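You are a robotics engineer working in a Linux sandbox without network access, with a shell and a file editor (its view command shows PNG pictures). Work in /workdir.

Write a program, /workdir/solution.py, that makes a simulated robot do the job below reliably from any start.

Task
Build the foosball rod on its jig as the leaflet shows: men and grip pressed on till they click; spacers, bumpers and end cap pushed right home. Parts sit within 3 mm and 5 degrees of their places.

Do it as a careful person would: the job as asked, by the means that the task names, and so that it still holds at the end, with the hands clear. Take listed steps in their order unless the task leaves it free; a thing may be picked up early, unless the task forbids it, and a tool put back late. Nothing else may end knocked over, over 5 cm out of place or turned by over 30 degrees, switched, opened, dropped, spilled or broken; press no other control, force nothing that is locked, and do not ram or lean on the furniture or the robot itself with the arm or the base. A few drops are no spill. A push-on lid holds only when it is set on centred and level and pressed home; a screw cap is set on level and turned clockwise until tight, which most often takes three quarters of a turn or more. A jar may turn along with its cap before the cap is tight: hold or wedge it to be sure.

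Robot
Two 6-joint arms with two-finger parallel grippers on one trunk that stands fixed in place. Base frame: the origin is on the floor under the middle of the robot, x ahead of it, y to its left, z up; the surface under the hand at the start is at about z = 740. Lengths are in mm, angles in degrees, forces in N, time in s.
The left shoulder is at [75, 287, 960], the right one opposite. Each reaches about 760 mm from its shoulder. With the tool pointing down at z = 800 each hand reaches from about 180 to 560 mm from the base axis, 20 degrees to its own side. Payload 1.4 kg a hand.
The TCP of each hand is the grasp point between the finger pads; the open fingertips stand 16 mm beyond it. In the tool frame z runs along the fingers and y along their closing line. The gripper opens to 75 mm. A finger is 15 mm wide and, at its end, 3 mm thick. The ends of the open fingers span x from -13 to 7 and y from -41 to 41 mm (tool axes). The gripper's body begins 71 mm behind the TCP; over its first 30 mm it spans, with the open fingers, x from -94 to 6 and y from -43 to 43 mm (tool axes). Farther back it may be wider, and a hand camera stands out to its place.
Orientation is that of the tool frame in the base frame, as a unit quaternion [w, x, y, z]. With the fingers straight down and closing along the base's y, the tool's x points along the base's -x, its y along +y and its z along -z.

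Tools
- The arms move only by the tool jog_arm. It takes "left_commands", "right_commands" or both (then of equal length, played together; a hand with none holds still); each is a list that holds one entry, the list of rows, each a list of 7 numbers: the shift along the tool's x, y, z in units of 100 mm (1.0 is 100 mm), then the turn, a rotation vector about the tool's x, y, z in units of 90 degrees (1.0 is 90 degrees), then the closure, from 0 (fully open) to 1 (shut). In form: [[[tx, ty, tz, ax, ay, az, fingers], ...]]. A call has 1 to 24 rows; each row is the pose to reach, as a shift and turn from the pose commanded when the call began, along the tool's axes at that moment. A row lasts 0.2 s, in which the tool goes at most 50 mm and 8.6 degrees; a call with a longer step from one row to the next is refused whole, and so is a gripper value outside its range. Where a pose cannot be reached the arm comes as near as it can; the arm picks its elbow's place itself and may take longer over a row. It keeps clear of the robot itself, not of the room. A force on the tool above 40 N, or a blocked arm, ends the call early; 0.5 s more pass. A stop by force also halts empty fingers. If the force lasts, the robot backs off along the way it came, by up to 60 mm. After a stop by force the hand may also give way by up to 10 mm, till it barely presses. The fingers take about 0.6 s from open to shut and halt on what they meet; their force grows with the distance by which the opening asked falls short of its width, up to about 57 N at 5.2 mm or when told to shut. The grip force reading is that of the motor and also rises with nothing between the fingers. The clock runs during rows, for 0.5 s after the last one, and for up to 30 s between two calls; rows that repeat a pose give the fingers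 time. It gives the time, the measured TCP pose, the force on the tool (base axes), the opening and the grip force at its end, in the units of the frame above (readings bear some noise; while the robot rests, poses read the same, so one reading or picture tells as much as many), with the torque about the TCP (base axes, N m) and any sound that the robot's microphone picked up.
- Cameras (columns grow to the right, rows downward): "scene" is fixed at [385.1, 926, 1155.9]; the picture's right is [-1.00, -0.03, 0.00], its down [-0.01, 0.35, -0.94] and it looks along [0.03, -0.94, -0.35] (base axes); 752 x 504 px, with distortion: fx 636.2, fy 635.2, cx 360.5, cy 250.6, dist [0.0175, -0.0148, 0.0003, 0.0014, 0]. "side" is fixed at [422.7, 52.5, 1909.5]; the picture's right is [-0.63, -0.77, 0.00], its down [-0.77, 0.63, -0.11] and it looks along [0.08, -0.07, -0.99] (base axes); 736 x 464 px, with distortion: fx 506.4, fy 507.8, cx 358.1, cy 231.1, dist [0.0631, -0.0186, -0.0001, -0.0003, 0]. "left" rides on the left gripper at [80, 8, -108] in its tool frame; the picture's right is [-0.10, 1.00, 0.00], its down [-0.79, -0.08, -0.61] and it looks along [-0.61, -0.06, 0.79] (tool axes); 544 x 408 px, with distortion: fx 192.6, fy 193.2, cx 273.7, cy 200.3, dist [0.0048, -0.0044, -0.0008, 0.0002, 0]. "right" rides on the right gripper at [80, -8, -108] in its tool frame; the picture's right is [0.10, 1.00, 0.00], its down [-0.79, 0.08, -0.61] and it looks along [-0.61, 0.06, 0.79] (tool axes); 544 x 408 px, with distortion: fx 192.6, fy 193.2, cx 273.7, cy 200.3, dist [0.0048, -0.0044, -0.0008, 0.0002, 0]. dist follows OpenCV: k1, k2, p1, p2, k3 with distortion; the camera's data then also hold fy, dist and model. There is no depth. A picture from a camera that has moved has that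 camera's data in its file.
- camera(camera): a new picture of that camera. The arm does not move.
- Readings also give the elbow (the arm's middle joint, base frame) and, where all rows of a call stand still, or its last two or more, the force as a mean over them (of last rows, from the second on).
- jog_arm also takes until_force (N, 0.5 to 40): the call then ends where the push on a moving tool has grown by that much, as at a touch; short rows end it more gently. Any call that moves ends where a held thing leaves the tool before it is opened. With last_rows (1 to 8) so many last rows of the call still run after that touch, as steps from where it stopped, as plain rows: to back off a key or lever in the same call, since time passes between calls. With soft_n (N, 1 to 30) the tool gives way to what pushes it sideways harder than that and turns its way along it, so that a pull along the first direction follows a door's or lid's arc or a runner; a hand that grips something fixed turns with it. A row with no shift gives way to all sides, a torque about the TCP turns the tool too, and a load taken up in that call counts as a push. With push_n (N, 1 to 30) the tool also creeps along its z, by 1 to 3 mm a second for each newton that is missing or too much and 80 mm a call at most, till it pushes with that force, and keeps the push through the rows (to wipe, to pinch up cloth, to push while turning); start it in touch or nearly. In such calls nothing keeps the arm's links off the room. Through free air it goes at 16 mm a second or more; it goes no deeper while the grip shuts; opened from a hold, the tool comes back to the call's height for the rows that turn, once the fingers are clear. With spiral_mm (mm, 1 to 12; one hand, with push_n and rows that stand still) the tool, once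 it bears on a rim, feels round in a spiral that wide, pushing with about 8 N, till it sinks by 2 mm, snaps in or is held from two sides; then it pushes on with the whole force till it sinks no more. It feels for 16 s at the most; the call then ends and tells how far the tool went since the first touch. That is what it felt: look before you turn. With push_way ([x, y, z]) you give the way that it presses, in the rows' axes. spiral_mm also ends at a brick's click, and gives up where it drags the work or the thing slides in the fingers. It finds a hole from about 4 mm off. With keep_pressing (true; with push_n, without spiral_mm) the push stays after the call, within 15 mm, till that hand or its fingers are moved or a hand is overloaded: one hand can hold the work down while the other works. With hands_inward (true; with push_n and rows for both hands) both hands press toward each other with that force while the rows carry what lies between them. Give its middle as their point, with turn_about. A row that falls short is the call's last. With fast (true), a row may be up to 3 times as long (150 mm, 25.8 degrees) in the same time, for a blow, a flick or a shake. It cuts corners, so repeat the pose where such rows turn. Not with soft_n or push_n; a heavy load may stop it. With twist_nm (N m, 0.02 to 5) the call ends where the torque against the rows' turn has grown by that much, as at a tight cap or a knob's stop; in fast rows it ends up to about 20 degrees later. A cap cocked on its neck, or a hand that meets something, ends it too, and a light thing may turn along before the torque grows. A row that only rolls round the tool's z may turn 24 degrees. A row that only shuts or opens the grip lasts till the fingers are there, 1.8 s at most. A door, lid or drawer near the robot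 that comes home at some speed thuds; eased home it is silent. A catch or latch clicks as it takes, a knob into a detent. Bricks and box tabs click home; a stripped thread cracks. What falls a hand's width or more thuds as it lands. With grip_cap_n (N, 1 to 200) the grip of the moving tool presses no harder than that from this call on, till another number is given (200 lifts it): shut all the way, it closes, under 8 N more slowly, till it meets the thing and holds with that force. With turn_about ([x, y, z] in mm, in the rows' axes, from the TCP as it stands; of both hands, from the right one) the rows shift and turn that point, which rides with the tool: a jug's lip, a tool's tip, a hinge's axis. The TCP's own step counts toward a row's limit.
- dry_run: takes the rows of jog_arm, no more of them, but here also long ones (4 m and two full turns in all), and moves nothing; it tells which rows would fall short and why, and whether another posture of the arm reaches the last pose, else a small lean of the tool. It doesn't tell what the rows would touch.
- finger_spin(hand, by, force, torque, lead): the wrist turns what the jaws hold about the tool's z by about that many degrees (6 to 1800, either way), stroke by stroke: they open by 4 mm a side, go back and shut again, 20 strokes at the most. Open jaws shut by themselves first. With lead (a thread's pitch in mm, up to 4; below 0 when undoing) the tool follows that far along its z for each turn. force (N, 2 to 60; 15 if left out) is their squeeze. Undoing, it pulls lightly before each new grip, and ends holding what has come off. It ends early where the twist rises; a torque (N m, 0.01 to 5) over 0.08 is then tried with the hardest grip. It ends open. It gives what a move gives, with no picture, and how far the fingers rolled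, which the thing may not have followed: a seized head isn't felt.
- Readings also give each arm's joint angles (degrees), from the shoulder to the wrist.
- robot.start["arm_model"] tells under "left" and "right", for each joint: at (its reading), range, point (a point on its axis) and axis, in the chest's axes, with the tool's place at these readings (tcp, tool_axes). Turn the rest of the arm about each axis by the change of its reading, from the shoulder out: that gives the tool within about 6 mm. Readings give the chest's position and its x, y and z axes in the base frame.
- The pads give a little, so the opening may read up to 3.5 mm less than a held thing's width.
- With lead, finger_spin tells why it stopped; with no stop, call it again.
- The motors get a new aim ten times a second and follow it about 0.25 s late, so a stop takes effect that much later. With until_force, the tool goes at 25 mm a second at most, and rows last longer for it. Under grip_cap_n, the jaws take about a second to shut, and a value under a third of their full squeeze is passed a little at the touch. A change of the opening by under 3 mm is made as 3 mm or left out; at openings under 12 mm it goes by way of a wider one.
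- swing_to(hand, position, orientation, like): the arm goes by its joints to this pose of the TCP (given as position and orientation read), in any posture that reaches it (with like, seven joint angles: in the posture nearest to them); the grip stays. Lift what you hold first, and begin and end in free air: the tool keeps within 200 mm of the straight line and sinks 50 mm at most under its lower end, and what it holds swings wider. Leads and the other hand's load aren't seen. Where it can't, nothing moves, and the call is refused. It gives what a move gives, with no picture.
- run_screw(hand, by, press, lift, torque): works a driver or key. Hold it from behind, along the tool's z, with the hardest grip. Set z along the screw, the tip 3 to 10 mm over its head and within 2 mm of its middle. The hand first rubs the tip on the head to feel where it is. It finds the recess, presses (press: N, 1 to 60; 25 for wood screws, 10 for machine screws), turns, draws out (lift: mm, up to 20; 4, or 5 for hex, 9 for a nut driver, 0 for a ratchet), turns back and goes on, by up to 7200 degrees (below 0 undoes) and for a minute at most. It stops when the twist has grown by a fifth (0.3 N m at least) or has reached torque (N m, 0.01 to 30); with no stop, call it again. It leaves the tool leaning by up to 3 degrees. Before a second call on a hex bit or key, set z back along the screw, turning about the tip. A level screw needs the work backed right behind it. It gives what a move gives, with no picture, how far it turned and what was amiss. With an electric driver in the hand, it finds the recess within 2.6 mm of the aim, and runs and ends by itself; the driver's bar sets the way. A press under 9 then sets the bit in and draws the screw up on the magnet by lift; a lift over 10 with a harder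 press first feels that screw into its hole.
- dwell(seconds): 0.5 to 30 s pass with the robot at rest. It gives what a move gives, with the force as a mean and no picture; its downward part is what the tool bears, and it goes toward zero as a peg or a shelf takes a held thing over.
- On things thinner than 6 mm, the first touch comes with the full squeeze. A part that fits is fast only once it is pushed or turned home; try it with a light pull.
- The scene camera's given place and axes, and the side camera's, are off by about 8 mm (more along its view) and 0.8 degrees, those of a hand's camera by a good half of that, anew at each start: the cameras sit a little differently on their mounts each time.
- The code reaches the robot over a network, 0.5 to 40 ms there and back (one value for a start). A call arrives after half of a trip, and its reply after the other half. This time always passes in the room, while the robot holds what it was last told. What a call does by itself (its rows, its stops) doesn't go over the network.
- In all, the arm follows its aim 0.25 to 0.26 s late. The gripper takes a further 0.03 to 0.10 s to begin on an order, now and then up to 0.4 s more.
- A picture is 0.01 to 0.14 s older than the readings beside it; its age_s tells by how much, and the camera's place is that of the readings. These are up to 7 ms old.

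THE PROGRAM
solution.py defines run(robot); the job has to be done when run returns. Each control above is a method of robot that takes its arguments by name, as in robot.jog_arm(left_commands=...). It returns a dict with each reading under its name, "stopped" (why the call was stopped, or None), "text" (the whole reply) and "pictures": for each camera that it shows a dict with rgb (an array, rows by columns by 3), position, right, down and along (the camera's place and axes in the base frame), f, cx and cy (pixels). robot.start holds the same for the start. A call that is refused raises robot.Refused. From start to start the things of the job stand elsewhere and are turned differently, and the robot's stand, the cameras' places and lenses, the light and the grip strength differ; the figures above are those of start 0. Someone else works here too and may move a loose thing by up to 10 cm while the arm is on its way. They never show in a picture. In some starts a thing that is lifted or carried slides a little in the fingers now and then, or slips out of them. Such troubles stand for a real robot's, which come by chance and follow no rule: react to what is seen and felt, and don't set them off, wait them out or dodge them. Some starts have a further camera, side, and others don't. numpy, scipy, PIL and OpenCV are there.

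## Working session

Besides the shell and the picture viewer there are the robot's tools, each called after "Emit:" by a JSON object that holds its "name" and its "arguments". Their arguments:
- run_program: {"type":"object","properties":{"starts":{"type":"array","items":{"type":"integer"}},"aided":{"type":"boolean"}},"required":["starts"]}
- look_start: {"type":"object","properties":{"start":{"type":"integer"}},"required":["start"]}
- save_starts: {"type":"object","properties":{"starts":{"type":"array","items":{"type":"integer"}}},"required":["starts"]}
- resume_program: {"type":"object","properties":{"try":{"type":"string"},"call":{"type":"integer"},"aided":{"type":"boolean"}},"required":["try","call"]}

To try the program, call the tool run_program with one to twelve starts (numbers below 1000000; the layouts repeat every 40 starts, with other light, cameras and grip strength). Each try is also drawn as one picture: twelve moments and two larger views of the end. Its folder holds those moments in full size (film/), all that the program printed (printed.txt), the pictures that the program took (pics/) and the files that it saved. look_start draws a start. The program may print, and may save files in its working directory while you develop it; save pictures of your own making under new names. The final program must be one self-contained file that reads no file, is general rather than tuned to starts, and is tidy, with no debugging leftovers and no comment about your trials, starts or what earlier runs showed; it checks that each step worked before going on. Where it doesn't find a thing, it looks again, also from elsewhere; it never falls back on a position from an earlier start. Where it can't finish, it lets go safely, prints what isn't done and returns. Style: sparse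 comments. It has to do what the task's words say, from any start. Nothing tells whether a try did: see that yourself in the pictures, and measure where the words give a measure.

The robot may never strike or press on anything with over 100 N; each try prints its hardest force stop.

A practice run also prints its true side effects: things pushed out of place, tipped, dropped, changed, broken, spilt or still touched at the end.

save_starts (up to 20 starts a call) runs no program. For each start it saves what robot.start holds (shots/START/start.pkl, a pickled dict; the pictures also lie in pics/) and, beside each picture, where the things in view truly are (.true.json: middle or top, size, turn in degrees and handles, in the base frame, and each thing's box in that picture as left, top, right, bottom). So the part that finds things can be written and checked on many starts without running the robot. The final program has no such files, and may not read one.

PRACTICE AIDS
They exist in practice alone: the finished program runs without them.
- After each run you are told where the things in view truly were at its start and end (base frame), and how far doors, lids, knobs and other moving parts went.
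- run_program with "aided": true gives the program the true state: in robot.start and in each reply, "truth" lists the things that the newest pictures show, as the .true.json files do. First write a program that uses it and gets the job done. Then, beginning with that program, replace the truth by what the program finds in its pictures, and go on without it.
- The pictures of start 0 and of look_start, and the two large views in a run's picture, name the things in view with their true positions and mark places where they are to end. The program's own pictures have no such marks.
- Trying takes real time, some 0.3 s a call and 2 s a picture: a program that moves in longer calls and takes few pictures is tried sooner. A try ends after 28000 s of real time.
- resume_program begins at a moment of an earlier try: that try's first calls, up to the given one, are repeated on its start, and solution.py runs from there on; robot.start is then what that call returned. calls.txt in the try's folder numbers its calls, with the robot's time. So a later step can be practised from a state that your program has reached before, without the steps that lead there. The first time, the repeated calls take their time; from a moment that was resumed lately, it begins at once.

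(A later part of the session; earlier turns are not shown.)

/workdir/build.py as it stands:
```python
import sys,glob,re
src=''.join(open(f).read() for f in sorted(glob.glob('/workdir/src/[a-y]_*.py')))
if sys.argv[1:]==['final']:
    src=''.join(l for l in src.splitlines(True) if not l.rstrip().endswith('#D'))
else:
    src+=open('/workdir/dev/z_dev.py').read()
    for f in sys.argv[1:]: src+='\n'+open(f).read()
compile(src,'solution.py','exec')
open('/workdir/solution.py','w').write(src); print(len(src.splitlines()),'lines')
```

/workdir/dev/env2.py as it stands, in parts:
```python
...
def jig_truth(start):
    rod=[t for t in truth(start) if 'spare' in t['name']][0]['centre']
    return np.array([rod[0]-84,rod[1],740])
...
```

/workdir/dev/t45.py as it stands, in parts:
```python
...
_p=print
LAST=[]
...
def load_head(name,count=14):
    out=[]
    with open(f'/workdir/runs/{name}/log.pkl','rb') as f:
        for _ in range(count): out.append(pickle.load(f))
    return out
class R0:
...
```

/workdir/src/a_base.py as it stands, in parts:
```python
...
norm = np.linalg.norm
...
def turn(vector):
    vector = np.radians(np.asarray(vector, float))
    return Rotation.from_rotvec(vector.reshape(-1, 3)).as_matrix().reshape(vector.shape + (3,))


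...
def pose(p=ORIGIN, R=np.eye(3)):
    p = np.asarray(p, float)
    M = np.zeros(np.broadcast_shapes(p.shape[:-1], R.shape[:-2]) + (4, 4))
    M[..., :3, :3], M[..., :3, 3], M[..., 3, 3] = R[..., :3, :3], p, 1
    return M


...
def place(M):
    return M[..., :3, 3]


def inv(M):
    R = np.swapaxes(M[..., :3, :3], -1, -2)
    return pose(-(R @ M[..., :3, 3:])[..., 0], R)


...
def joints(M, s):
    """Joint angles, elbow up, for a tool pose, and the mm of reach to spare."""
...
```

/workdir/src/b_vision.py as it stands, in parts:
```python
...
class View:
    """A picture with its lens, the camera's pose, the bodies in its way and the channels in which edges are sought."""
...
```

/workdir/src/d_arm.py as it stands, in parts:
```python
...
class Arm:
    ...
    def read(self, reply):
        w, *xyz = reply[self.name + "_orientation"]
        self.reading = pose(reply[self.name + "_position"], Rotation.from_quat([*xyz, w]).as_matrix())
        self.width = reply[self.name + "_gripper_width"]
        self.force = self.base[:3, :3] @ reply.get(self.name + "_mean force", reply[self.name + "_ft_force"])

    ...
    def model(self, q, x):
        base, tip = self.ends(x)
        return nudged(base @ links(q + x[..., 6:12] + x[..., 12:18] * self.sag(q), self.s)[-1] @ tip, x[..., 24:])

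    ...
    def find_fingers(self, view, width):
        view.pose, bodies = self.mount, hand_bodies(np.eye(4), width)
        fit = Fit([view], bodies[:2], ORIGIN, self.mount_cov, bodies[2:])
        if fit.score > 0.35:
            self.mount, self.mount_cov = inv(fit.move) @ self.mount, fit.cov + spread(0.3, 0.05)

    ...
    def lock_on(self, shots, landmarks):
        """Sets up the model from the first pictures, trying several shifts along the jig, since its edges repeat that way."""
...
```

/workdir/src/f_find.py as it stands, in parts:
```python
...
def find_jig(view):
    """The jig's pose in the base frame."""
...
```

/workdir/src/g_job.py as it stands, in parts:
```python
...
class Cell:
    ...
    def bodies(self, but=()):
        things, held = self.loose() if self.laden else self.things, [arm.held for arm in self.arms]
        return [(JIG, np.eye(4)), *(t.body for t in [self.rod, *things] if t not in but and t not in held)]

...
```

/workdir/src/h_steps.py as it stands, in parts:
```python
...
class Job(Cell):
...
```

```bash
cd /workdir; cat > dev/t46.py <<'EOF'
exec(open('/workdir/dev/t45.py').read())
def shots_of(name):
    log=load_head(name,18); job=Job(R0(log[0][2])); jig=find_jig(View(log[0][2]['pictures']['scene'])); out=[]
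    cams=[k for k in range(1,18) if log[k][0]=='camera'][:6]
    for arm,ks in zip(job.arms,(cams[:3],cams[3:])):
        arm.base=inv(jig); shots=[]
        for k in ks:
            v=View(log[k][2]['pictures'][arm.name]); q=joints(v.pose@inv(arm.told_mount),arm.s)[0]; w=log[k-1][2][arm.name+'_gripper_width']
            arm.find_fingers(v,w); shots.append((v,q,w))
        out.append((arm,shots))
    return job,jig,out
rng=np.random.default_rng(1)
for name in sys.argv[1:]:
    n=int(name.split('start')[1]); job,jig,out=shots_of(name); res=[]
    for arm,shots in out:
        ref=None
        for trial in range(3):
            J=jig if trial==0 else pose(jig_truth(n)+rng.choice([-1,1],3)*[28,40,28],turn(rng.choice([-1,1],3)*1.2))
            arm.base=inv(J); LAST.clear(); arm.lock_on(shots,job.bodies()); p=place(arm.model(shots[1][1],arm.errors))
            ref=p if ref is None else ref
            res.append(f"{np.mean(LAST[-3:]):.2f}@{norm(p-ref):.0f}")
    _p(name,(place(jig)-jig_truth(n)).round(),*res,flush=True)
EOF
(OMP_NUM_THREADS=1 python3 dev/t46.py $(ls runs | grep -E "^035") > v/o1.txt 2>&1 &) ; OMP_NUM_THREADS=1 python3 dev/t46.py $(ls runs | grep -E "^032") > v/o2.txt 2>&1; sleep 15; cat v/o1.txt v/o2.txt
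```

```text
035_start160 [ 0. -4.  3.] 0.56@0 0.56@0 0.56@0 0.56@0 0.56@0 0.56@0
035_start161 [25. 13.  1.] 0.58@0 0.58@0 0.58@0 0.49@0 0.49@0 0.49@0
035_start162 [ 6. 14. 21.] 0.52@0 0.51@0 0.51@1 0.48@0 0.48@0 0.48@0
035_start163 [5. 0. 1.] 0.60@0 0.60@1 0.60@0 0.52@0 0.52@0 0.52@1
035_start164 [12.  7. 13.] 0.50@0 0.50@0 0.50@0 0.43@0 0.43@0 0.43@0
035_start165 [-3.  0. 11.] 0.59@0 0.59@0 0.59@0 0.52@0 0.52@0 0.52@0
035_start166 [-29.  -3. -17.] 0.59@0 0.59@0 0.59@0 0.48@0 0.48@0 0.48@0
035_start167 [ 14. -12. -12.] 0.52@0 0.52@1 0.52@0 0.55@0 0.55@1 0.55@0
035_start168 [ 0. 10. 13.] 0.59@0 0.59@1 0.59@1 0.44@0 0.44@0 0.44@0
035_start169 [ 14. -23.  14.] 0.62@0 0.62@1 0.62@0 0.45@0 0.45@0 0.45@0
035_start170 [-7. -6. -3.] 0.61@0 0.61@0 0.61@0 0.51@0 0.51@0 0.51@0
035_start171 [10.  7. 22.] 0.62@0 0.63@0 0.63@0 0.55@0 0.55@0 0.55@0
032_start102 [-6.  2. 13.] 0.65@0 0.65@0 0.65@0 0.56@0 0.56@0 0.55@0
032_start103 [-12.   2.  14.] 0.56@0 0.56@0 0.56@0 0.51@0 0.51@0 0.51@0
032_start104 [14.  8.  8.] 0.62@0 0.62@0 0.62@0 0.44@0 0.44@0 0.44@0
032_start105 [-6. -9. 12.] 0.55@0 0.55@0 0.55@0 0.52@0 0.53@0 0.52@0
032_start106 [3. 1. 0.] 0.48@0 0.48@0 0.48@0 0.44@0 0.44@0 0.44@0
032_start107 [-2. -5.  2.] 0.48@0 0.48@0 0.48@0 0.55@0 0.55@1 0.55@0
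032_start108 [12.  1.  2.] 0.61@0 0.61@0 0.61@0 0.56@0 0.56@0 0.56@0
032_start109 [13. -7. 16.] 0.58@0 0.58@0 0.58@0 0.50@0 0.50@0 0.50@0
032_start116 [  3.   4. -20.] 0.50@0 0.50@0 0.50@0 0.45@0 0.45@0 0.45@0
032_start122 [-21.  -1.  -7.] 0.61@0 0.61@0 0.61@0 0.47@0 0.47@0 0.47@0
032_start123 [ 6. 10.  0.] 0.53@0 0.53@0 0.53@0 0.47@0 0.47@1 0.47@0
032_start124 [-7. 13. 14.] 0.51@0 0.51@0 0.51@0 0.55@0 0.55@0 0.55@0
```

```bash
cd /workdir; python3 build.py; rm -rf src_bak_036; cp -r src src_bak_036
```

```text
2311 lines
```

Emit:
{"name": "run_program", "arguments": {"starts": [172,173,174,175,176,177,179,180,181,182,183,184]}}

```text
start 172: the program ran to its end; ended at 1531 s after 1001 calls; force stops 0; side effects: rod spacer b on the floor; picture: runs/036_start172/film.png
truly, at the start (base frame, mm): plain man shell middle [392.0, 220.0, 747.0], turned -93.0 degrees; plain man shell middle [353.0, 114.0, 747.0], turned 175.0 degrees; plain man shell middle [524.0, 309.0, 747.0], turned -150.0 degrees; plain man shell middle [395.0, 5.0, 747.0], turned -96.0 degrees; plain man shell middle [372.0, -55.0, 747.0], turned -87.0 degrees; spare foosball rod middle [629.0, -80.0, 770.0], turned 0.0 degrees; spacer ring middle [360.0, 285.0, 769.0], turned 180.0 degrees; rod bumper middle [360.0, 340.0, 769.0], turned -28.0 degrees; rod end cap middle [424.0, 315.0, 768.0], turned 90.0 degrees; spacer ring middle [373.0, -460.0, 758.0], turned 13.0 degrees; rod bumper middle [360.0, -500.0, 769.0], turned 24.0 degrees; striped man shell middle [398.0, -125.0, 747.0], turned -87.0 degrees; striped man shell middle [389.0, -191.0, 747.0], turned -82.0 degrees; striped man shell middle [399.0, -252.0, 747.0], turned -89.0 degrees; striped man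 shell middle [522.0, -495.0, 747.0], turned -72.0 degrees; striped man shell middle [355.0, -346.0, 747.0], turned 45.0 degrees
truly, at the end (base frame, mm): plain man shell middle [527.0, 160.0, 781.0], turned -90.0 degrees; plain man shell middle [527.0, 40.0, 781.0], turned -90.0 degrees; plain man shell middle [527.0, -81.0, 781.0], turned -90.0 degrees; plain man shell middle [527.0, -320.0, 781.0], turned -90.0 degrees; plain man shell middle [527.0, -201.0, 781.0], turned -90.0 degrees; spare foosball rod middle [545.0, -81.0, 788.0], turned 0.0 degrees; spacer ring middle [544.0, 182.0, 787.0], turned -179.0 degrees; rod bumper middle [360.0, 340.0, 769.0], turned -28.0 degrees; rod end cap middle [424.0, 315.0, 768.0], turned 90.0 degrees; spacer ring middle [142.0, -478.0, 14.0], turned -177.0 degrees; rod bumper middle [360.0, -500.0, 769.0], turned 24.0 degrees; striped man shell middle [527.0, 40.0, 795.0], turned -89.0 degrees; striped man shell middle [527.0, -321.0, 795.0], turned -90.0 degrees; striped man shell middle [527.0, -81.0, 795.0], turned -89.0 degrees; striped man shell middle [527.0, -201.0, 795.0], turned -90.0 degrees; striped man shell middle [527.0, 160.0, 795.0], turned -90.0 degrees
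Trouble with the right spacer: a spacer wasn't found.
Trouble with the right spacer: a spacer wasn't found.
Trouble with the right spacer: a spacer wasn't found.
Trouble with the right spacer: a spacer wasn't found.
Trouble with the right spacer: a spacer wasn't found.
Trouble with the right spacer: a spacer wasn't found.
Not done: the right spacer, the left bumper, the right bumper, the left end cap, the right grip, the last check
== end 1001 t=1531.3 cpu=166

start 173: the program ran to its end; ended at 2736 s after 1907 calls; force stops 0; side effects: none; picture: runs/036_start173/film.png
truly, at the start (base frame, mm): plain man shell middle [479.0, 457.0, 747.0], turned -47.0 degrees; plain man shell middle [430.0, 178.0, 747.0], turned 110.0 degrees; plain man shell middle [362.0, 386.0, 747.0], turned -176.0 degrees; plain man shell middle [443.0, 70.0, 747.0], turned -90.0 degrees; plain man shell middle [443.0, 5.0, 747.0], turned -90.0 degrees; spare foosball rod middle [679.0, -30.0, 770.0], turned 0.0 degrees; spacer ring middle [410.0, 335.0, 769.0], turned 180.0 degrees; rod bumper middle [410.0, 390.0, 769.0], turned -28.0 degrees; rod end cap middle [474.0, 365.0, 768.0], turned 90.0 degrees; spacer ring middle [410.0, -395.0, 769.0], turned 0.0 degrees; rod bumper middle [410.0, -450.0, 769.0], turned 24.0 degrees; striped man shell middle [443.0, -65.0, 747.0], turned -90.0 degrees; striped man shell middle [443.0, -130.0, 747.0], turned -90.0 degrees; striped man shell middle [443.0, -195.0, 747.0], turned -90.0 degrees; striped man shell middle [440.0, -256.0, 747.0], turned 108.0 degrees; striped man shell middle [602.0, -377.0, 747.0], turned -142.0 degrees
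truly, at the end (base frame, mm): plain man shell middle [578.0, 90.0, 781.0], turned -90.0 degrees; plain man shell middle [578.0, -30.0, 781.0], turned -90.0 degrees; plain man shell middle [578.0, 210.0, 781.0], turned -90.0 degrees; plain man shell middle [578.0, -150.0, 781.0], turned -90.0 degrees; plain man shell middle [578.0, -270.0, 781.0], turned -90.0 degrees; spare foosball rod middle [595.0, -29.0, 788.0], turned 0.0 degrees; spacer ring middle [596.0, 232.0, 787.0], turned 180.0 degrees; rod bumper middle [596.0, 247.0, 787.0], turned 180.0 degrees; rod end cap middle [596.0, 429.0, 787.0], turned 180.0 degrees; spacer ring middle [595.0, -291.0, 787.0], turned 0.0 degrees; rod bumper middle [595.0, -306.0, 787.0], turned 0.0 degrees; striped man shell middle [578.0, 210.0, 795.0], turned -90.0 degrees; striped man shell middle [578.0, -30.0, 795.0], turned -90.0 degrees; striped man shell middle [578.0, -149.0, 795.0], turned -91.0 degrees; striped man shell middle [578.0, 90.0, 795.0], turned -89.0 degrees; striped man shell middle [578.0, -270.0, 795.0], turned -90.0 degrees
Trouble with the plain shells: the plain shell isn't where it was expected.
Trouble with the right grip: the grip doesn't go on the rod.
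Trouble with the right grip: the grip doesn't go on the rod.
Trouble with the right grip: the grip doesn't go on the rod.
Trouble with the right grip: the grip doesn't go on the rod.
Trouble with the right grip: the grip doesn't go on the rod.
Trouble with the right grip: the grip slipped out of the hand.
Trouble with the right grip: the grip is the wrong way round.
== end 1907 t=2736.3 cpu=157

start 174: the program ran to its end; ended at 904 s after 644 calls; force stops 0; side effects: none; picture: runs/036_start174/film.png
truly, at the start (base frame, mm): plain man shell middle [376.0, 375.0, 747.0], turned -111.0 degrees; plain man shell middle [523.0, 487.0, 747.0], turned 4.0 degrees; plain man shell middle [392.0, 282.0, 747.0], turned -85.0 degrees; plain man shell middle [389.0, 210.0, 747.0], turned -93.0 degrees; plain man shell middle [397.0, 144.0, 747.0], turned -86.0 degrees; spare foosball rod middle [629.0, 120.0, 770.0], turned 0.0 degrees; spacer ring middle [360.0, 485.0, 769.0], turned 180.0 degrees; rod bumper middle [360.0, 549.0, 769.0], turned 179.0 degrees; rod end cap middle [424.0, 515.0, 768.0], turned 90.0 degrees; spacer ring middle [362.0, -266.0, 758.0], turned -5.0 degrees; rod bumper middle [360.0, -300.0, 769.0], turned 24.0 degrees; striped man shell middle [396.0, 89.0, 747.0], turned -87.0 degrees; striped man shell middle [393.0, -18.0, 747.0], turned -146.0 degrees; striped man shell middle [569.0, -226.0, 747.0], turned 111.0 degrees; striped man shell middle [402.0, -111.0, 747.0], turned -86.0 degrees; striped man shell middle [382.0, -175.0, 747.0], turned -101.0 degrees
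truly, at the end (base frame, mm): plain man shell middle [527.0, 240.0, 781.0], turned -90.0 degrees; plain man shell middle [527.0, 120.0, 781.0], turned -90.0 degrees; plain man shell middle [527.0, 360.0, 781.0], turned -90.0 degrees; plain man shell middle [528.0, 0.0, 781.0], turned -90.0 degrees; plain man shell middle [528.0, -120.0, 781.0], turned -90.0 degrees; spare foosball rod middle [545.0, 121.0, 788.0], turned -180.0 degrees; spacer ring middle [545.0, 382.0, 787.0], turned -180.0 degrees; rod bumper middle [544.0, 397.0, 787.0], turned -180.0 degrees; rod end cap middle [544.0, 579.0, 787.0], turned -180.0 degrees; spacer ring middle [545.0, -140.0, 787.0], turned 0.0 degrees; rod bumper middle [546.0, -155.0, 787.0], turned 0.0 degrees; striped man shell middle [527.0, 360.0, 795.0], turned -90.0 degrees; striped man shell middle [527.0, 120.0, 795.0], turned -90.0 degrees; striped man shell middle [527.0, 240.0, 795.0], turned -90.0 degrees; striped man shell middle [528.0, 0.0, 795.0], turned -90.0 degrees; striped man shell middle [528.0, -120.0, 795.0], turned -90.0 degrees
== end 644 t=904.1 cpu=67

start 175: the program ran to its end; ended at 1459 s after 1010 calls; force stops 0; side effects: none; picture: runs/036_start175/film.png
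truly, at the start (base frame, mm): plain man shell middle [568.0, 440.0, 747.0], turned 125.0 degrees; plain man shell middle [409.0, 64.0, 747.0], turned -100.0 degrees; plain man shell middle [412.0, 180.0, 747.0], turned 73.0 degrees; plain man shell middle [573.0, 295.0, 747.0], turned -103.0 degrees; plain man shell middle [430.0, 5.0, 747.0], turned -89.0 degrees; spare foosball rod middle [679.0, -30.0, 770.0], turned 0.0 degrees; spacer ring middle [443.0, 329.0, 758.0], turned 176.0 degrees; rod bumper middle [450.0, 394.0, 758.0], turned -23.0 degrees; rod end cap middle [474.0, 365.0, 768.0], turned 171.0 degrees; spacer ring middle [410.0, -395.0, 769.0], turned 0.0 degrees; rod bumper middle [410.0, -450.0, 769.0], turned 24.0 degrees; striped man shell middle [448.0, -56.0, 747.0], turned -99.0 degrees; striped man shell middle [427.0, -141.0, 747.0], turned 100.0 degrees; striped man shell middle [430.0, -224.0, 747.0], turned 60.0 degrees; striped man shell middle [615.0, -423.0, 747.0], turned -180.0 degrees; striped man shell middle [436.0, -328.0, 747.0], turned -92.0 degrees
truly, at the end (base frame, mm): plain man shell middle [577.0, -30.0, 781.0], turned -90.0 degrees; plain man shell middle [577.0, 90.0, 781.0], turned -90.0 degrees; plain man shell middle [578.0, -150.0, 781.0], turned -90.0 degrees; plain man shell middle [577.0, 210.0, 781.0], turned -90.0 degrees; plain man shell middle [578.0, -270.0, 781.0], turned -90.0 degrees; spare foosball rod middle [595.0, -29.0, 788.0], turned 0.0 degrees; spacer ring middle [594.0, 232.0, 787.0], turned -180.0 degrees; rod bumper middle [594.0, 247.0, 787.0], turned 0.0 degrees; rod end cap middle [594.0, 430.0, 787.0], turned -180.0 degrees; spacer ring middle [596.0, -290.0, 787.0], turned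 0.0 degrees; rod bumper middle [596.0, -305.0, 787.0], turned 0.0 degrees; striped man shell middle [578.0, -150.0, 795.0], turned -90.0 degrees; striped man shell middle [577.0, 90.0, 795.0], turned -90.0 degrees; striped man shell middle [577.0, -30.0, 795.0], turned -90.0 degrees; striped man shell middle [577.0, 210.0, 795.0], turned -90.0 degrees; striped man shell middle [578.0, -270.0, 795.0], turned -89.0 degrees
Trouble with the striped shells: the striped shell isn't where it was expected.
Trouble with the right grip: the grip doesn't go on the rod.
== end 1010 t=1459.3 cpu=99

start 176: the program ran to its end; ended at 961 s after 675 calls; force stops 0; side effects: none; picture: runs/036_start176/film.png
truly, at the start (base frame, mm): plain man shell middle [542.0, 368.0, 747.0], turned -63.0 degrees; plain man shell middle [412.0, 305.0, 747.0], turned 138.0 degrees; plain man shell middle [425.0, 195.0, 747.0], turned -91.0 degrees; plain man shell middle [442.0, 124.0, 747.0], turned -100.0 degrees; plain man shell middle [452.0, 61.0, 747.0], turned -92.0 degrees; spare foosball rod middle [679.0, 20.0, 770.0], turned 0.0 degrees; spacer ring middle [414.0, 401.0, 758.0], turned -174.0 degrees; rod bumper middle [450.0, 443.0, 758.0], turned -18.0 degrees; rod end cap middle [474.0, 415.0, 768.0], turned 178.0 degrees; spacer ring middle [428.0, -362.0, 758.0], turned 0.0 degrees; rod bumper middle [410.0, -400.0, 769.0], turned 24.0 degrees; striped man shell middle [429.0, -16.0, 747.0], turned -84.0 degrees; striped man shell middle [439.0, -91.0, 747.0], turned -94.0 degrees; striped man shell middle [428.0, -142.0, 747.0], turned -89.0 degrees; striped man shell middle [439.0, -210.0, 747.0], turned -94.0 degrees; striped man shell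 middle [363.0, -315.0, 747.0], turned -176.0 degrees
truly, at the end (base frame, mm): plain man shell middle [577.0, 140.0, 781.0], turned -90.0 degrees; plain man shell middle [578.0, -100.0, 781.0], turned -90.0 degrees; plain man shell middle [577.0, 260.0, 781.0], turned -90.0 degrees; plain man shell middle [577.0, 20.0, 781.0], turned -90.0 degrees; plain man shell middle [578.0, -220.0, 781.0], turned -90.0 degrees; spare foosball rod middle [595.0, 21.0, 788.0], turned -180.0 degrees; spacer ring middle [595.0, 282.0, 787.0], turned 0.0 degrees; rod bumper middle [594.0, 297.0, 787.0], turned 0.0 degrees; rod end cap middle [594.0, 479.0, 787.0], turned 179.0 degrees; spacer ring middle [595.0, -240.0, 787.0], turned 0.0 degrees; rod bumper middle [596.0, -255.0, 787.0], turned 0.0 degrees; striped man shell middle [577.0, 260.0, 795.0], turned -90.0 degrees; striped man shell middle [577.0, 140.0, 795.0], turned -89.0 degrees; striped man shell middle [577.0, 20.0, 795.0], turned -90.0 degrees; striped man shell middle [578.0, -100.0, 795.0], turned -90.0 degrees; striped man shell middle [578.0, -220.0, 795.0], turned -89.0 degrees
== end 675 t=960.5 cpu=69

start 177: the program ran to its end; ended at 1078 s after 732 calls; force stops 0; side effects: none; picture: runs/036_start177/film.png
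truly, at the start (base frame, mm): plain man shell middle [450.0, 447.0, 747.0], turned -170.0 degrees; plain man shell middle [485.0, 222.0, 747.0], turned -2.0 degrees; plain man shell middle [492.0, 75.0, 747.0], turned 132.0 degrees; plain man shell middle [612.0, 312.0, 747.0], turned -23.0 degrees; plain man shell middle [472.0, -69.0, 747.0], turned -84.0 degrees; spare foosball rod middle [729.0, -80.0, 770.0], turned 0.0 degrees; spacer ring middle [460.0, 285.0, 769.0], turned 180.0 degrees; rod bumper middle [461.0, 307.0, 761.0], turned -89.0 degrees; rod end cap middle [524.0, 315.0, 768.0], turned 90.0 degrees; spacer ring middle [460.0, -445.0, 769.0], turned 0.0 degrees; rod bumper middle [459.0, -502.0, 769.0], turned 0.0 degrees; striped man shell middle [483.0, -126.0, 747.0], turned -85.0 degrees; striped man shell middle [469.0, -196.0, 747.0], turned -89.0 degrees; striped man shell middle [494.0, -266.0, 747.0], turned 104.0 degrees; striped man shell middle [625.0, -439.0, 747.0], turned 53.0 degrees; striped man shell middle [494.0, -368.0, 747.0], turned 99.0 degrees
truly, at the end (base frame, mm): plain man shell middle [627.0, 160.0, 781.0], turned -90.0 degrees; plain man shell middle [627.0, 40.0, 781.0], turned -90.0 degrees; plain man shell middle [627.0, -200.0, 781.0], turned -90.0 degrees; plain man shell middle [627.0, -80.0, 781.0], turned -90.0 degrees; plain man shell middle [627.0, -320.0, 781.0], turned -90.0 degrees; spare foosball rod middle [645.0, -79.0, 788.0], turned 180.0 degrees; spacer ring middle [645.0, 182.0, 787.0], turned -180.0 degrees; rod bumper middle [645.0, 197.0, 787.0], turned -180.0 degrees; rod end cap middle [644.0, 379.0, 787.0], turned -180.0 degrees; spacer ring middle [645.0, -341.0, 787.0], turned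 0.0 degrees; rod bumper middle [645.0, -356.0, 787.0], turned 1.0 degrees; striped man shell middle [627.0, -200.0, 795.0], turned -89.0 degrees; striped man shell middle [627.0, -320.0, 795.0], turned -89.0 degrees; striped man shell middle [627.0, 40.0, 795.0], turned -90.0 degrees; striped man shell middle [627.0, 160.0, 795.0], turned -90.0 degrees; striped man shell middle [627.0, -80.0, 795.0], turned -90.0 degrees
Trouble with the striped shells: the striped shell isn't where it was expected.
== end 732 t=1078.2 cpu=94

start 179: the program ran to its end; ended at 931 s after 589 calls; force stops 0; side effects: none; picture: runs/036_start179/film.png
truly, at the start (base frame, mm): plain man shell middle [550.0, 455.0, 747.0], turned 5.0 degrees; plain man shell middle [450.0, 263.0, 747.0], turned 42.0 degrees; plain man shell middle [539.0, 197.0, 747.0], turned 174.0 degrees; plain man shell middle [490.0, 88.0, 747.0], turned -94.0 degrees; plain man shell middle [493.0, 9.0, 747.0], turned -84.0 degrees; spare foosball rod middle [729.0, -30.0, 770.0], turned 0.0 degrees; spacer ring middle [460.0, 335.0, 769.0], turned 180.0 degrees; rod bumper middle [460.0, 390.0, 769.0], turned -28.0 degrees; rod end cap middle [485.0, 354.0, 756.0], turned -173.0 degrees; spacer ring middle [460.0, -395.0, 769.0], turned 0.0 degrees; rod bumper middle [460.0, -418.0, 757.0], turned -88.0 degrees; striped man shell middle [484.0, -65.0, 747.0], turned -106.0 degrees; striped man shell middle [490.0, -139.0, 747.0], turned -90.0 degrees; striped man shell middle [488.0, -206.0, 747.0], turned 81.0 degrees; striped man shell middle [631.0, -408.0, 747.0], turned -152.0 degrees; striped man shell middle [484.0, -316.0, 747.0], turned -86.0 degrees
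truly, at the end (base frame, mm): plain man shell middle [627.0, 210.0, 781.0], turned -90.0 degrees; plain man shell middle [627.0, -150.0, 781.0], turned -90.0 degrees; plain man shell middle [627.0, -30.0, 781.0], turned -90.0 degrees; plain man shell middle [627.0, 90.0, 781.0], turned -90.0 degrees; plain man shell middle [627.0, -270.0, 781.0], turned -90.0 degrees; spare foosball rod middle [712.0, -39.0, 767.0], turned -175.0 degrees; spacer ring middle [460.0, 335.0, 769.0], turned 180.0 degrees; rod bumper middle [460.0, 390.0, 769.0], turned -28.0 degrees; rod end cap middle [485.0, 354.0, 756.0], turned -173.0 degrees; spacer ring middle [460.0, -395.0, 769.0], turned 0.0 degrees; rod bumper middle [460.0, -418.0, 757.0], turned -88.0 degrees; striped man shell middle [484.0, -65.0, 747.0], turned -106.0 degrees; striped man shell middle [490.0, -139.0, 747.0], turned -90.0 degrees; striped man shell middle [488.0, -206.0, 747.0], turned 81.0 degrees; striped man shell middle [477.0, -268.0, 747.0], turned -89.0 degrees; striped man shell middle [483.0, -314.0, 747.0], turned -85.0 degrees
Trouble with the plain shells: the plain shell can't be made out in the hand.
Trouble with the rod: the striped shell slipped out of the hand.
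Trouble with the rod: the rod isn't down in its place.
Trouble with the rod: the hand doesn't get where it should.
Trouble with the rod: the rod is out of reach.
Trouble with the rod: the rod is out of reach.
Trouble with the rod: the rod is out of reach.
Trouble with the rod: the rod is out of reach.
Trouble with the rod: the rod is out of reach.
Trouble with the rod: the rod is out of reach.
Trouble with the rod: the rod is out of reach.
Not done: the rod, the striped shells, the left spacer, the right spacer, the left bumper, the right bumper, the left end cap, the right grip, the last check
== end 589 t=930.8 cpu=77

start 180: the program ran to its end; ended at 1006 s after 691 calls; force stops 0; side effects: none; picture: runs/036_start180/film.png
truly, at the start (base frame, mm): plain man shell middle [421.0, 365.0, 747.0], turned 98.0 degrees; plain man shell middle [445.0, 284.0, 747.0], turned -88.0 degrees; plain man shell middle [437.0, 191.0, 747.0], turned -96.0 degrees; plain man shell middle [540.0, 493.0, 747.0], turned -174.0 degrees; plain man shell middle [440.0, 115.0, 747.0], turned -83.0 degrees; spare foosball rod middle [679.0, 70.0, 770.0], turned 0.0 degrees; spacer ring middle [410.0, 435.0, 769.0], turned 180.0 degrees; rod bumper middle [452.0, 496.0, 758.0], turned 3.0 degrees; rod end cap middle [474.0, 465.0, 768.0], turned 177.0 degrees; spacer ring middle [421.0, -312.0, 758.0], turned 11.0 degrees; rod bumper middle [410.0, -350.0, 769.0], turned 24.0 degrees; striped man shell middle [445.0, 38.0, 747.0], turned -79.0 degrees; striped man shell middle [428.0, -88.0, 747.0], turned -78.0 degrees; striped man shell middle [577.0, -400.0, 747.0], turned -12.0 degrees; striped man shell middle [437.0, -179.0, 747.0], turned -93.0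 degrees; striped man shell middle [613.0, -266.0, 747.0], turned -27.0 degrees
truly, at the end (base frame, mm): plain man shell middle [577.0, -50.0, 781.0], turned -90.0 degrees; plain man shell middle [577.0, 190.0, 781.0], turned -90.0 degrees; plain man shell middle [577.0, 70.0, 781.0], turned -90.0 degrees; plain man shell middle [577.0, 310.0, 781.0], turned -90.0 degrees; plain man shell middle [577.0, -170.0, 781.0], turned -90.0 degrees; spare foosball rod middle [595.0, 71.0, 788.0], turned 0.0 degrees; spacer ring middle [594.0, 332.0, 787.0], turned -180.0 degrees; rod bumper middle [594.0, 347.0, 787.0], turned 0.0 degrees; rod end cap middle [594.0, 530.0, 787.0], turned -180.0 degrees; spacer ring middle [595.0, -190.0, 787.0], turned 0.0 degrees; rod bumper middle [595.0, -205.0, 787.0], turned 0.0 degrees; striped man shell middle [577.0, 310.0, 795.0], turned -90.0 degrees; striped man shell middle [577.0, 70.0, 795.0], turned -89.0 degrees; striped man shell middle [577.0, 190.0, 795.0], turned -90.0 degrees; striped man shell middle [577.0, -50.0, 795.0], turned -90.0 degrees; striped man shell middle [577.0, -170.0, 795.0], turned -89.0 degrees
== end 691 t=1005.7 cpu=88

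start 181: the program ran to its end; ended at 1031 s after 709 calls; force stops 0; side effects: none; picture: runs/036_start181/film.png
truly, at the start (base frame, mm): plain man shell middle [527.0, 383.0, 747.0], turned -123.0 degrees; plain man shell middle [439.0, 221.0, 747.0], turned -105.0 degrees; plain man shell middle [433.0, 142.0, 747.0], turned -79.0 degrees; plain man shell middle [421.0, 56.0, 747.0], turned -87.0 degrees; plain man shell middle [437.0, -1.0, 747.0], turned -89.0 degrees; spare foosball rod middle [679.0, -30.0, 770.0], turned 0.0 degrees; spacer ring middle [410.0, 335.0, 769.0], turned 180.0 degrees; rod bumper middle [450.0, 366.0, 758.0], turned 2.0 degrees; rod end cap middle [474.0, 365.0, 768.0], turned -5.0 degrees; spacer ring middle [410.0, -395.0, 769.0], turned 0.0 degrees; rod bumper middle [416.0, -419.0, 761.0], turned -81.0 degrees; striped man shell middle [430.0, -52.0, 747.0], turned -93.0 degrees; striped man shell middle [445.0, -123.0, 747.0], turned -89.0 degrees; striped man shell middle [430.0, -185.0, 747.0], turned -88.0 degrees; striped man shell middle [582.0, -405.0, 747.0], turned 155.0 degrees; striped man shell middle [407.0, -280.0, 747.0], turned 164.0 degrees
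truly, at the end (base frame, mm): plain man shell middle [577.0, 90.0, 781.0], turned -90.0 degrees; plain man shell middle [577.0, 210.0, 781.0], turned -90.0 degrees; plain man shell middle [577.0, -30.0, 781.0], turned -90.0 degrees; plain man shell middle [578.0, -150.0, 781.0], turned -90.0 degrees; plain man shell middle [578.0, -270.0, 781.0], turned -90.0 degrees; spare foosball rod middle [595.0, -29.0, 788.0], turned -180.0 degrees; spacer ring middle [594.0, 232.0, 787.0], turned -180.0 degrees; rod bumper middle [595.0, 247.0, 787.0], turned 0.0 degrees; rod end cap middle [594.0, 431.0, 787.0], turned 3.0 degrees; spacer ring middle [596.0, -290.0, 787.0], turned 0.0 degrees; rod bumper middle [596.0, -305.0, 787.0], turned 1.0 degrees; striped man shell middle [577.0, 210.0, 795.0], turned -90.0 degrees; striped man shell middle [577.0, 90.0, 795.0], turned -89.0 degrees; striped man shell middle [577.0, -30.0, 795.0], turned -90.0 degrees; striped man shell middle [578.0, -150.0, 795.0], turned -90.0 degrees; striped man shell middle [578.0, -270.0, 795.0], turned -90.0 degrees
== end 709 t=1030.6 cpu=76

start 182: the program ran to its end; ended at 1242 s after 842 calls; force stops 0; side effects: none; picture: runs/036_start182/film.png
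truly, at the start (base frame, mm): plain man shell middle [423.0, 382.0, 747.0], turned -22.0 degrees; plain man shell middle [577.0, 497.0, 747.0], turned 99.0 degrees; plain man shell middle [438.0, 623.0, 747.0], turned -95.0 degrees; plain man shell middle [416.0, 255.0, 747.0], turned -137.0 degrees; plain man shell middle [447.0, 155.0, 747.0], turned -89.0 degrees; spare foosball rod middle [679.0, 120.0, 770.0], turned 0.0 degrees; spacer ring middle [428.0, 505.0, 758.0], turned 177.0 degrees; rod bumper middle [441.0, 541.0, 758.0], turned -20.0 degrees; rod end cap middle [474.0, 515.0, 768.0], turned -179.0 degrees; spacer ring middle [410.0, -245.0, 769.0], turned 0.0 degrees; rod bumper middle [411.0, -313.0, 770.0], turned 134.0 degrees; striped man shell middle [442.0, 91.0, 747.0], turned -91.0 degrees; striped man shell middle [426.0, 30.0, 747.0], turned 97.0 degrees; striped man shell middle [430.0, -62.0, 747.0], turned -88.0 degrees; striped man shell middle [445.0, -121.0, 747.0], turned -81.0 degrees; striped man shell middle [607.0, -266.0, 747.0], turned 38.0 degrees
truly, at the end (base frame, mm): plain man shell middle [577.0, 240.0, 781.0], turned -90.0 degrees; plain man shell middle [578.0, -120.0, 781.0], turned -90.0 degrees; plain man shell middle [578.0, 0.0, 781.0], turned -90.0 degrees; plain man shell middle [577.0, 360.0, 781.0], turned -90.0 degrees; plain man shell middle [577.0, 120.0, 781.0], turned -90.0 degrees; spare foosball rod middle [595.0, 121.0, 788.0], turned -180.0 degrees; spacer ring middle [594.0, 382.0, 787.0], turned -180.0 degrees; rod bumper middle [595.0, 397.0, 787.0], turned 0.0 degrees; rod end cap middle [594.0, 580.0, 787.0], turned -180.0 degrees; spacer ring middle [596.0, -140.0, 787.0], turned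 0.0 degrees; rod bumper middle [596.0, -155.0, 787.0], turned 0.0 degrees; striped man shell middle [577.0, 240.0, 795.0], turned -90.0 degrees; striped man shell middle [578.0, 0.0, 795.0], turned -90.0 degrees; striped man shell middle [577.0, 360.0, 795.0], turned -90.0 degrees; striped man shell middle [578.0, -120.0, 795.0], turned -90.0 degrees; striped man shell middle [577.0, 120.0, 795.0], turned -90.0 degrees
Trouble with the rod: the rod isn't down in its place.
Trouble with the striped shells: the striped shell isn't where it was expected.
== end 842 t=1241.5 cpu=89

start 183: the program ran to its end; ended at 1099 s after 720 calls; force stops 0; side effects: none; picture: runs/036_start183/film.png
truly, at the start (base frame, mm): plain man shell middle [368.0, 512.0, 747.0], turned 105.0 degrees; plain man shell middle [490.0, 397.0, 747.0], turned -108.0 degrees; plain man shell middle [342.0, 227.0, 747.0], turned 139.0 degrees; plain man shell middle [345.0, 136.0, 747.0], turned -95.0 degrees; plain man shell middle [347.0, 58.0, 747.0], turned 63.0 degrees; spare foosball rod middle [579.0, 20.0, 770.0], turned 0.0 degrees; spacer ring middle [310.0, 387.0, 769.0], turned 0.0 degrees; rod bumper middle [310.0, 440.0, 769.0], turned -28.0 degrees; rod end cap middle [374.0, 415.0, 768.0], turned 90.0 degrees; spacer ring middle [310.0, -347.0, 769.0], turned 61.0 degrees; rod bumper middle [310.0, -400.0, 769.0], turned 24.0 degrees; striped man shell middle [328.0, -68.0, 747.0], turned -108.0 degrees; striped man shell middle [525.0, -359.0, 747.0], turned -166.0 degrees; striped man shell middle [325.0, -155.0, 747.0], turned -82.0 degrees; striped man shell middle [325.0, -257.0, 747.0], turned -86.0 degrees; striped man shell middle [450.0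, -414.0, 747.0], turned 12.0 degrees
truly, at the end (base frame, mm): plain man shell middle [477.0, -100.0, 781.0], turned -90.0 degrees; plain man shell middle [477.0, 20.0, 781.0], turned -90.0 degrees; plain man shell middle [477.0, 260.0, 781.0], turned -90.0 degrees; plain man shell middle [477.0, 140.0, 781.0], turned -90.0 degrees; plain man shell middle [477.0, -220.0, 781.0], turned -90.0 degrees; spare foosball rod middle [495.0, 21.0, 788.0], turned -180.0 degrees; spacer ring middle [494.0, 282.0, 787.0], turned -171.0 degrees; rod bumper middle [495.0, 298.0, 787.0], turned 179.0 degrees; rod end cap middle [494.0, 479.0, 787.0], turned 178.0 degrees; spacer ring middle [495.0, -240.0, 787.0], turned -180.0 degrees; rod bumper middle [495.0, -255.0, 787.0], turned 0.0 degrees; striped man shell middle [477.0, 140.0, 795.0], turned -90.0 degrees; striped man shell middle [477.0, 20.0, 795.0], turned -89.0 degrees; striped man shell middle [477.0, 260.0, 795.0], turned -90.0 degrees; striped man shell middle [477.0, -100.0, 795.0], turned -89.0 degrees; striped man shell middle [477.0, -220.0, 795.0], turned -89.0 degrees
Trouble with the striped shells: the striped shell slipped out of the hand.
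Trouble with the right spacer: the spacer sticks on the rod's end.
== end 720 t=1098.7 cpu=85

start 184: the program ran to its end; ended at 1047 s after 700 calls; force stops 0; side effects: none; picture: runs/036_start184/film.png
truly, at the start (base frame, mm): plain man shell middle [349.0, 551.0, 747.0], turned 161.0 degrees; plain man shell middle [386.0, 285.0, 747.0], turned -107.0 degrees; plain man shell middle [390.0, 174.0, 747.0], turned -94.0 degrees; plain man shell middle [393.0, 120.0, 747.0], turned -90.0 degrees; plain man shell middle [395.0, 64.0, 747.0], turned -97.0 degrees; spare foosball rod middle [629.0, 20.0, 770.0], turned 0.0 degrees; spacer ring middle [360.0, 385.0, 769.0], turned 180.0 degrees; rod bumper middle [360.0, 448.0, 769.0], turned 142.0 degrees; rod end cap middle [424.0, 415.0, 768.0], turned 90.0 degrees; spacer ring middle [360.0, -345.0, 769.0], turned 0.0 degrees; rod bumper middle [360.0, -400.0, 769.0], turned 24.0 degrees; striped man shell middle [391.0, 3.0, 747.0], turned -86.0 degrees; striped man shell middle [380.0, -55.0, 747.0], turned -90.0 degrees; striped man shell middle [382.0, -174.0, 747.0], turned 81.0 degrees; striped man shell middle [382.0, -263.0, 747.0], turned 96.0 degrees; striped man shell middle [555.0, -379.0, 747.0], turned 43.0 degrees
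truly, at the end (base frame, mm): plain man shell middle [527.0, -100.0, 781.0], turned -90.0 degrees; plain man shell middle [527.0, 260.0, 781.0], turned -90.0 degrees; plain man shell middle [527.0, 140.0, 781.0], turned -90.0 degrees; plain man shell middle [527.0, 20.0, 781.0], turned -90.0 degrees; plain man shell middle [527.0, -220.0, 781.0], turned -90.0 degrees; spare foosball rod middle [545.0, 21.0, 788.0], turned 180.0 degrees; spacer ring middle [545.0, 282.0, 787.0], turned 180.0 degrees; rod bumper middle [545.0, 298.0, 787.0], turned 180.0 degrees; rod end cap middle [546.0, 479.0, 787.0], turned 180.0 degrees; spacer ring middle [544.0, -240.0, 787.0], turned 0.0 degrees; rod bumper middle [544.0, -256.0, 787.0], turned 0.0 degrees; striped man shell middle [527.0, 140.0, 795.0], turned -90.0 degrees; striped man shell middle [527.0, -220.0, 795.0], turned -89.0 degrees; striped man shell middle [527.0, 20.0, 795.0], turned -90.0 degrees; striped man shell middle [527.0, -100.0, 795.0], turned -89.0 degrees; striped man shell middle [527.0, 260.0, 795.0], turned -90.0 degrees
== end 700 t=1047.0 cpu=81
```

```bash
cd /workdir; ls; wc -l src/*.py; ls runs | tail -30
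```

```text
build.py
crop.py
dev
mont.py
pics
runs
shots
solution.py
src
src_bak_023
src_bak_023b
src_bak_026
src_bak_027
src_bak_032
src_bak_034
src_bak_035
src_bak_036
src_old1
start0
v
   162 src/a_base.py
   293 src/b_vision.py
    96 src/c_shapes.py
   236 src/d_arm.py
   196 src/e_plan.py
   360 src/f_find.py
   276 src/g_job.py
   627 src/h_steps.py
  2246 total
034_start135
034_start137
034_start139
034_start142
034_start143
034_start145
035_start160
035_start161
035_start162
035_start163
035_start164
035_start165
035_start166
035_start167
035_start168
035_start169
035_start170
035_start171
036_start172
036_start173
036_start174
036_start175
036_start176
036_start177
036_start179
036_start180
036_start181
036_start182
036_start183
036_start184
```

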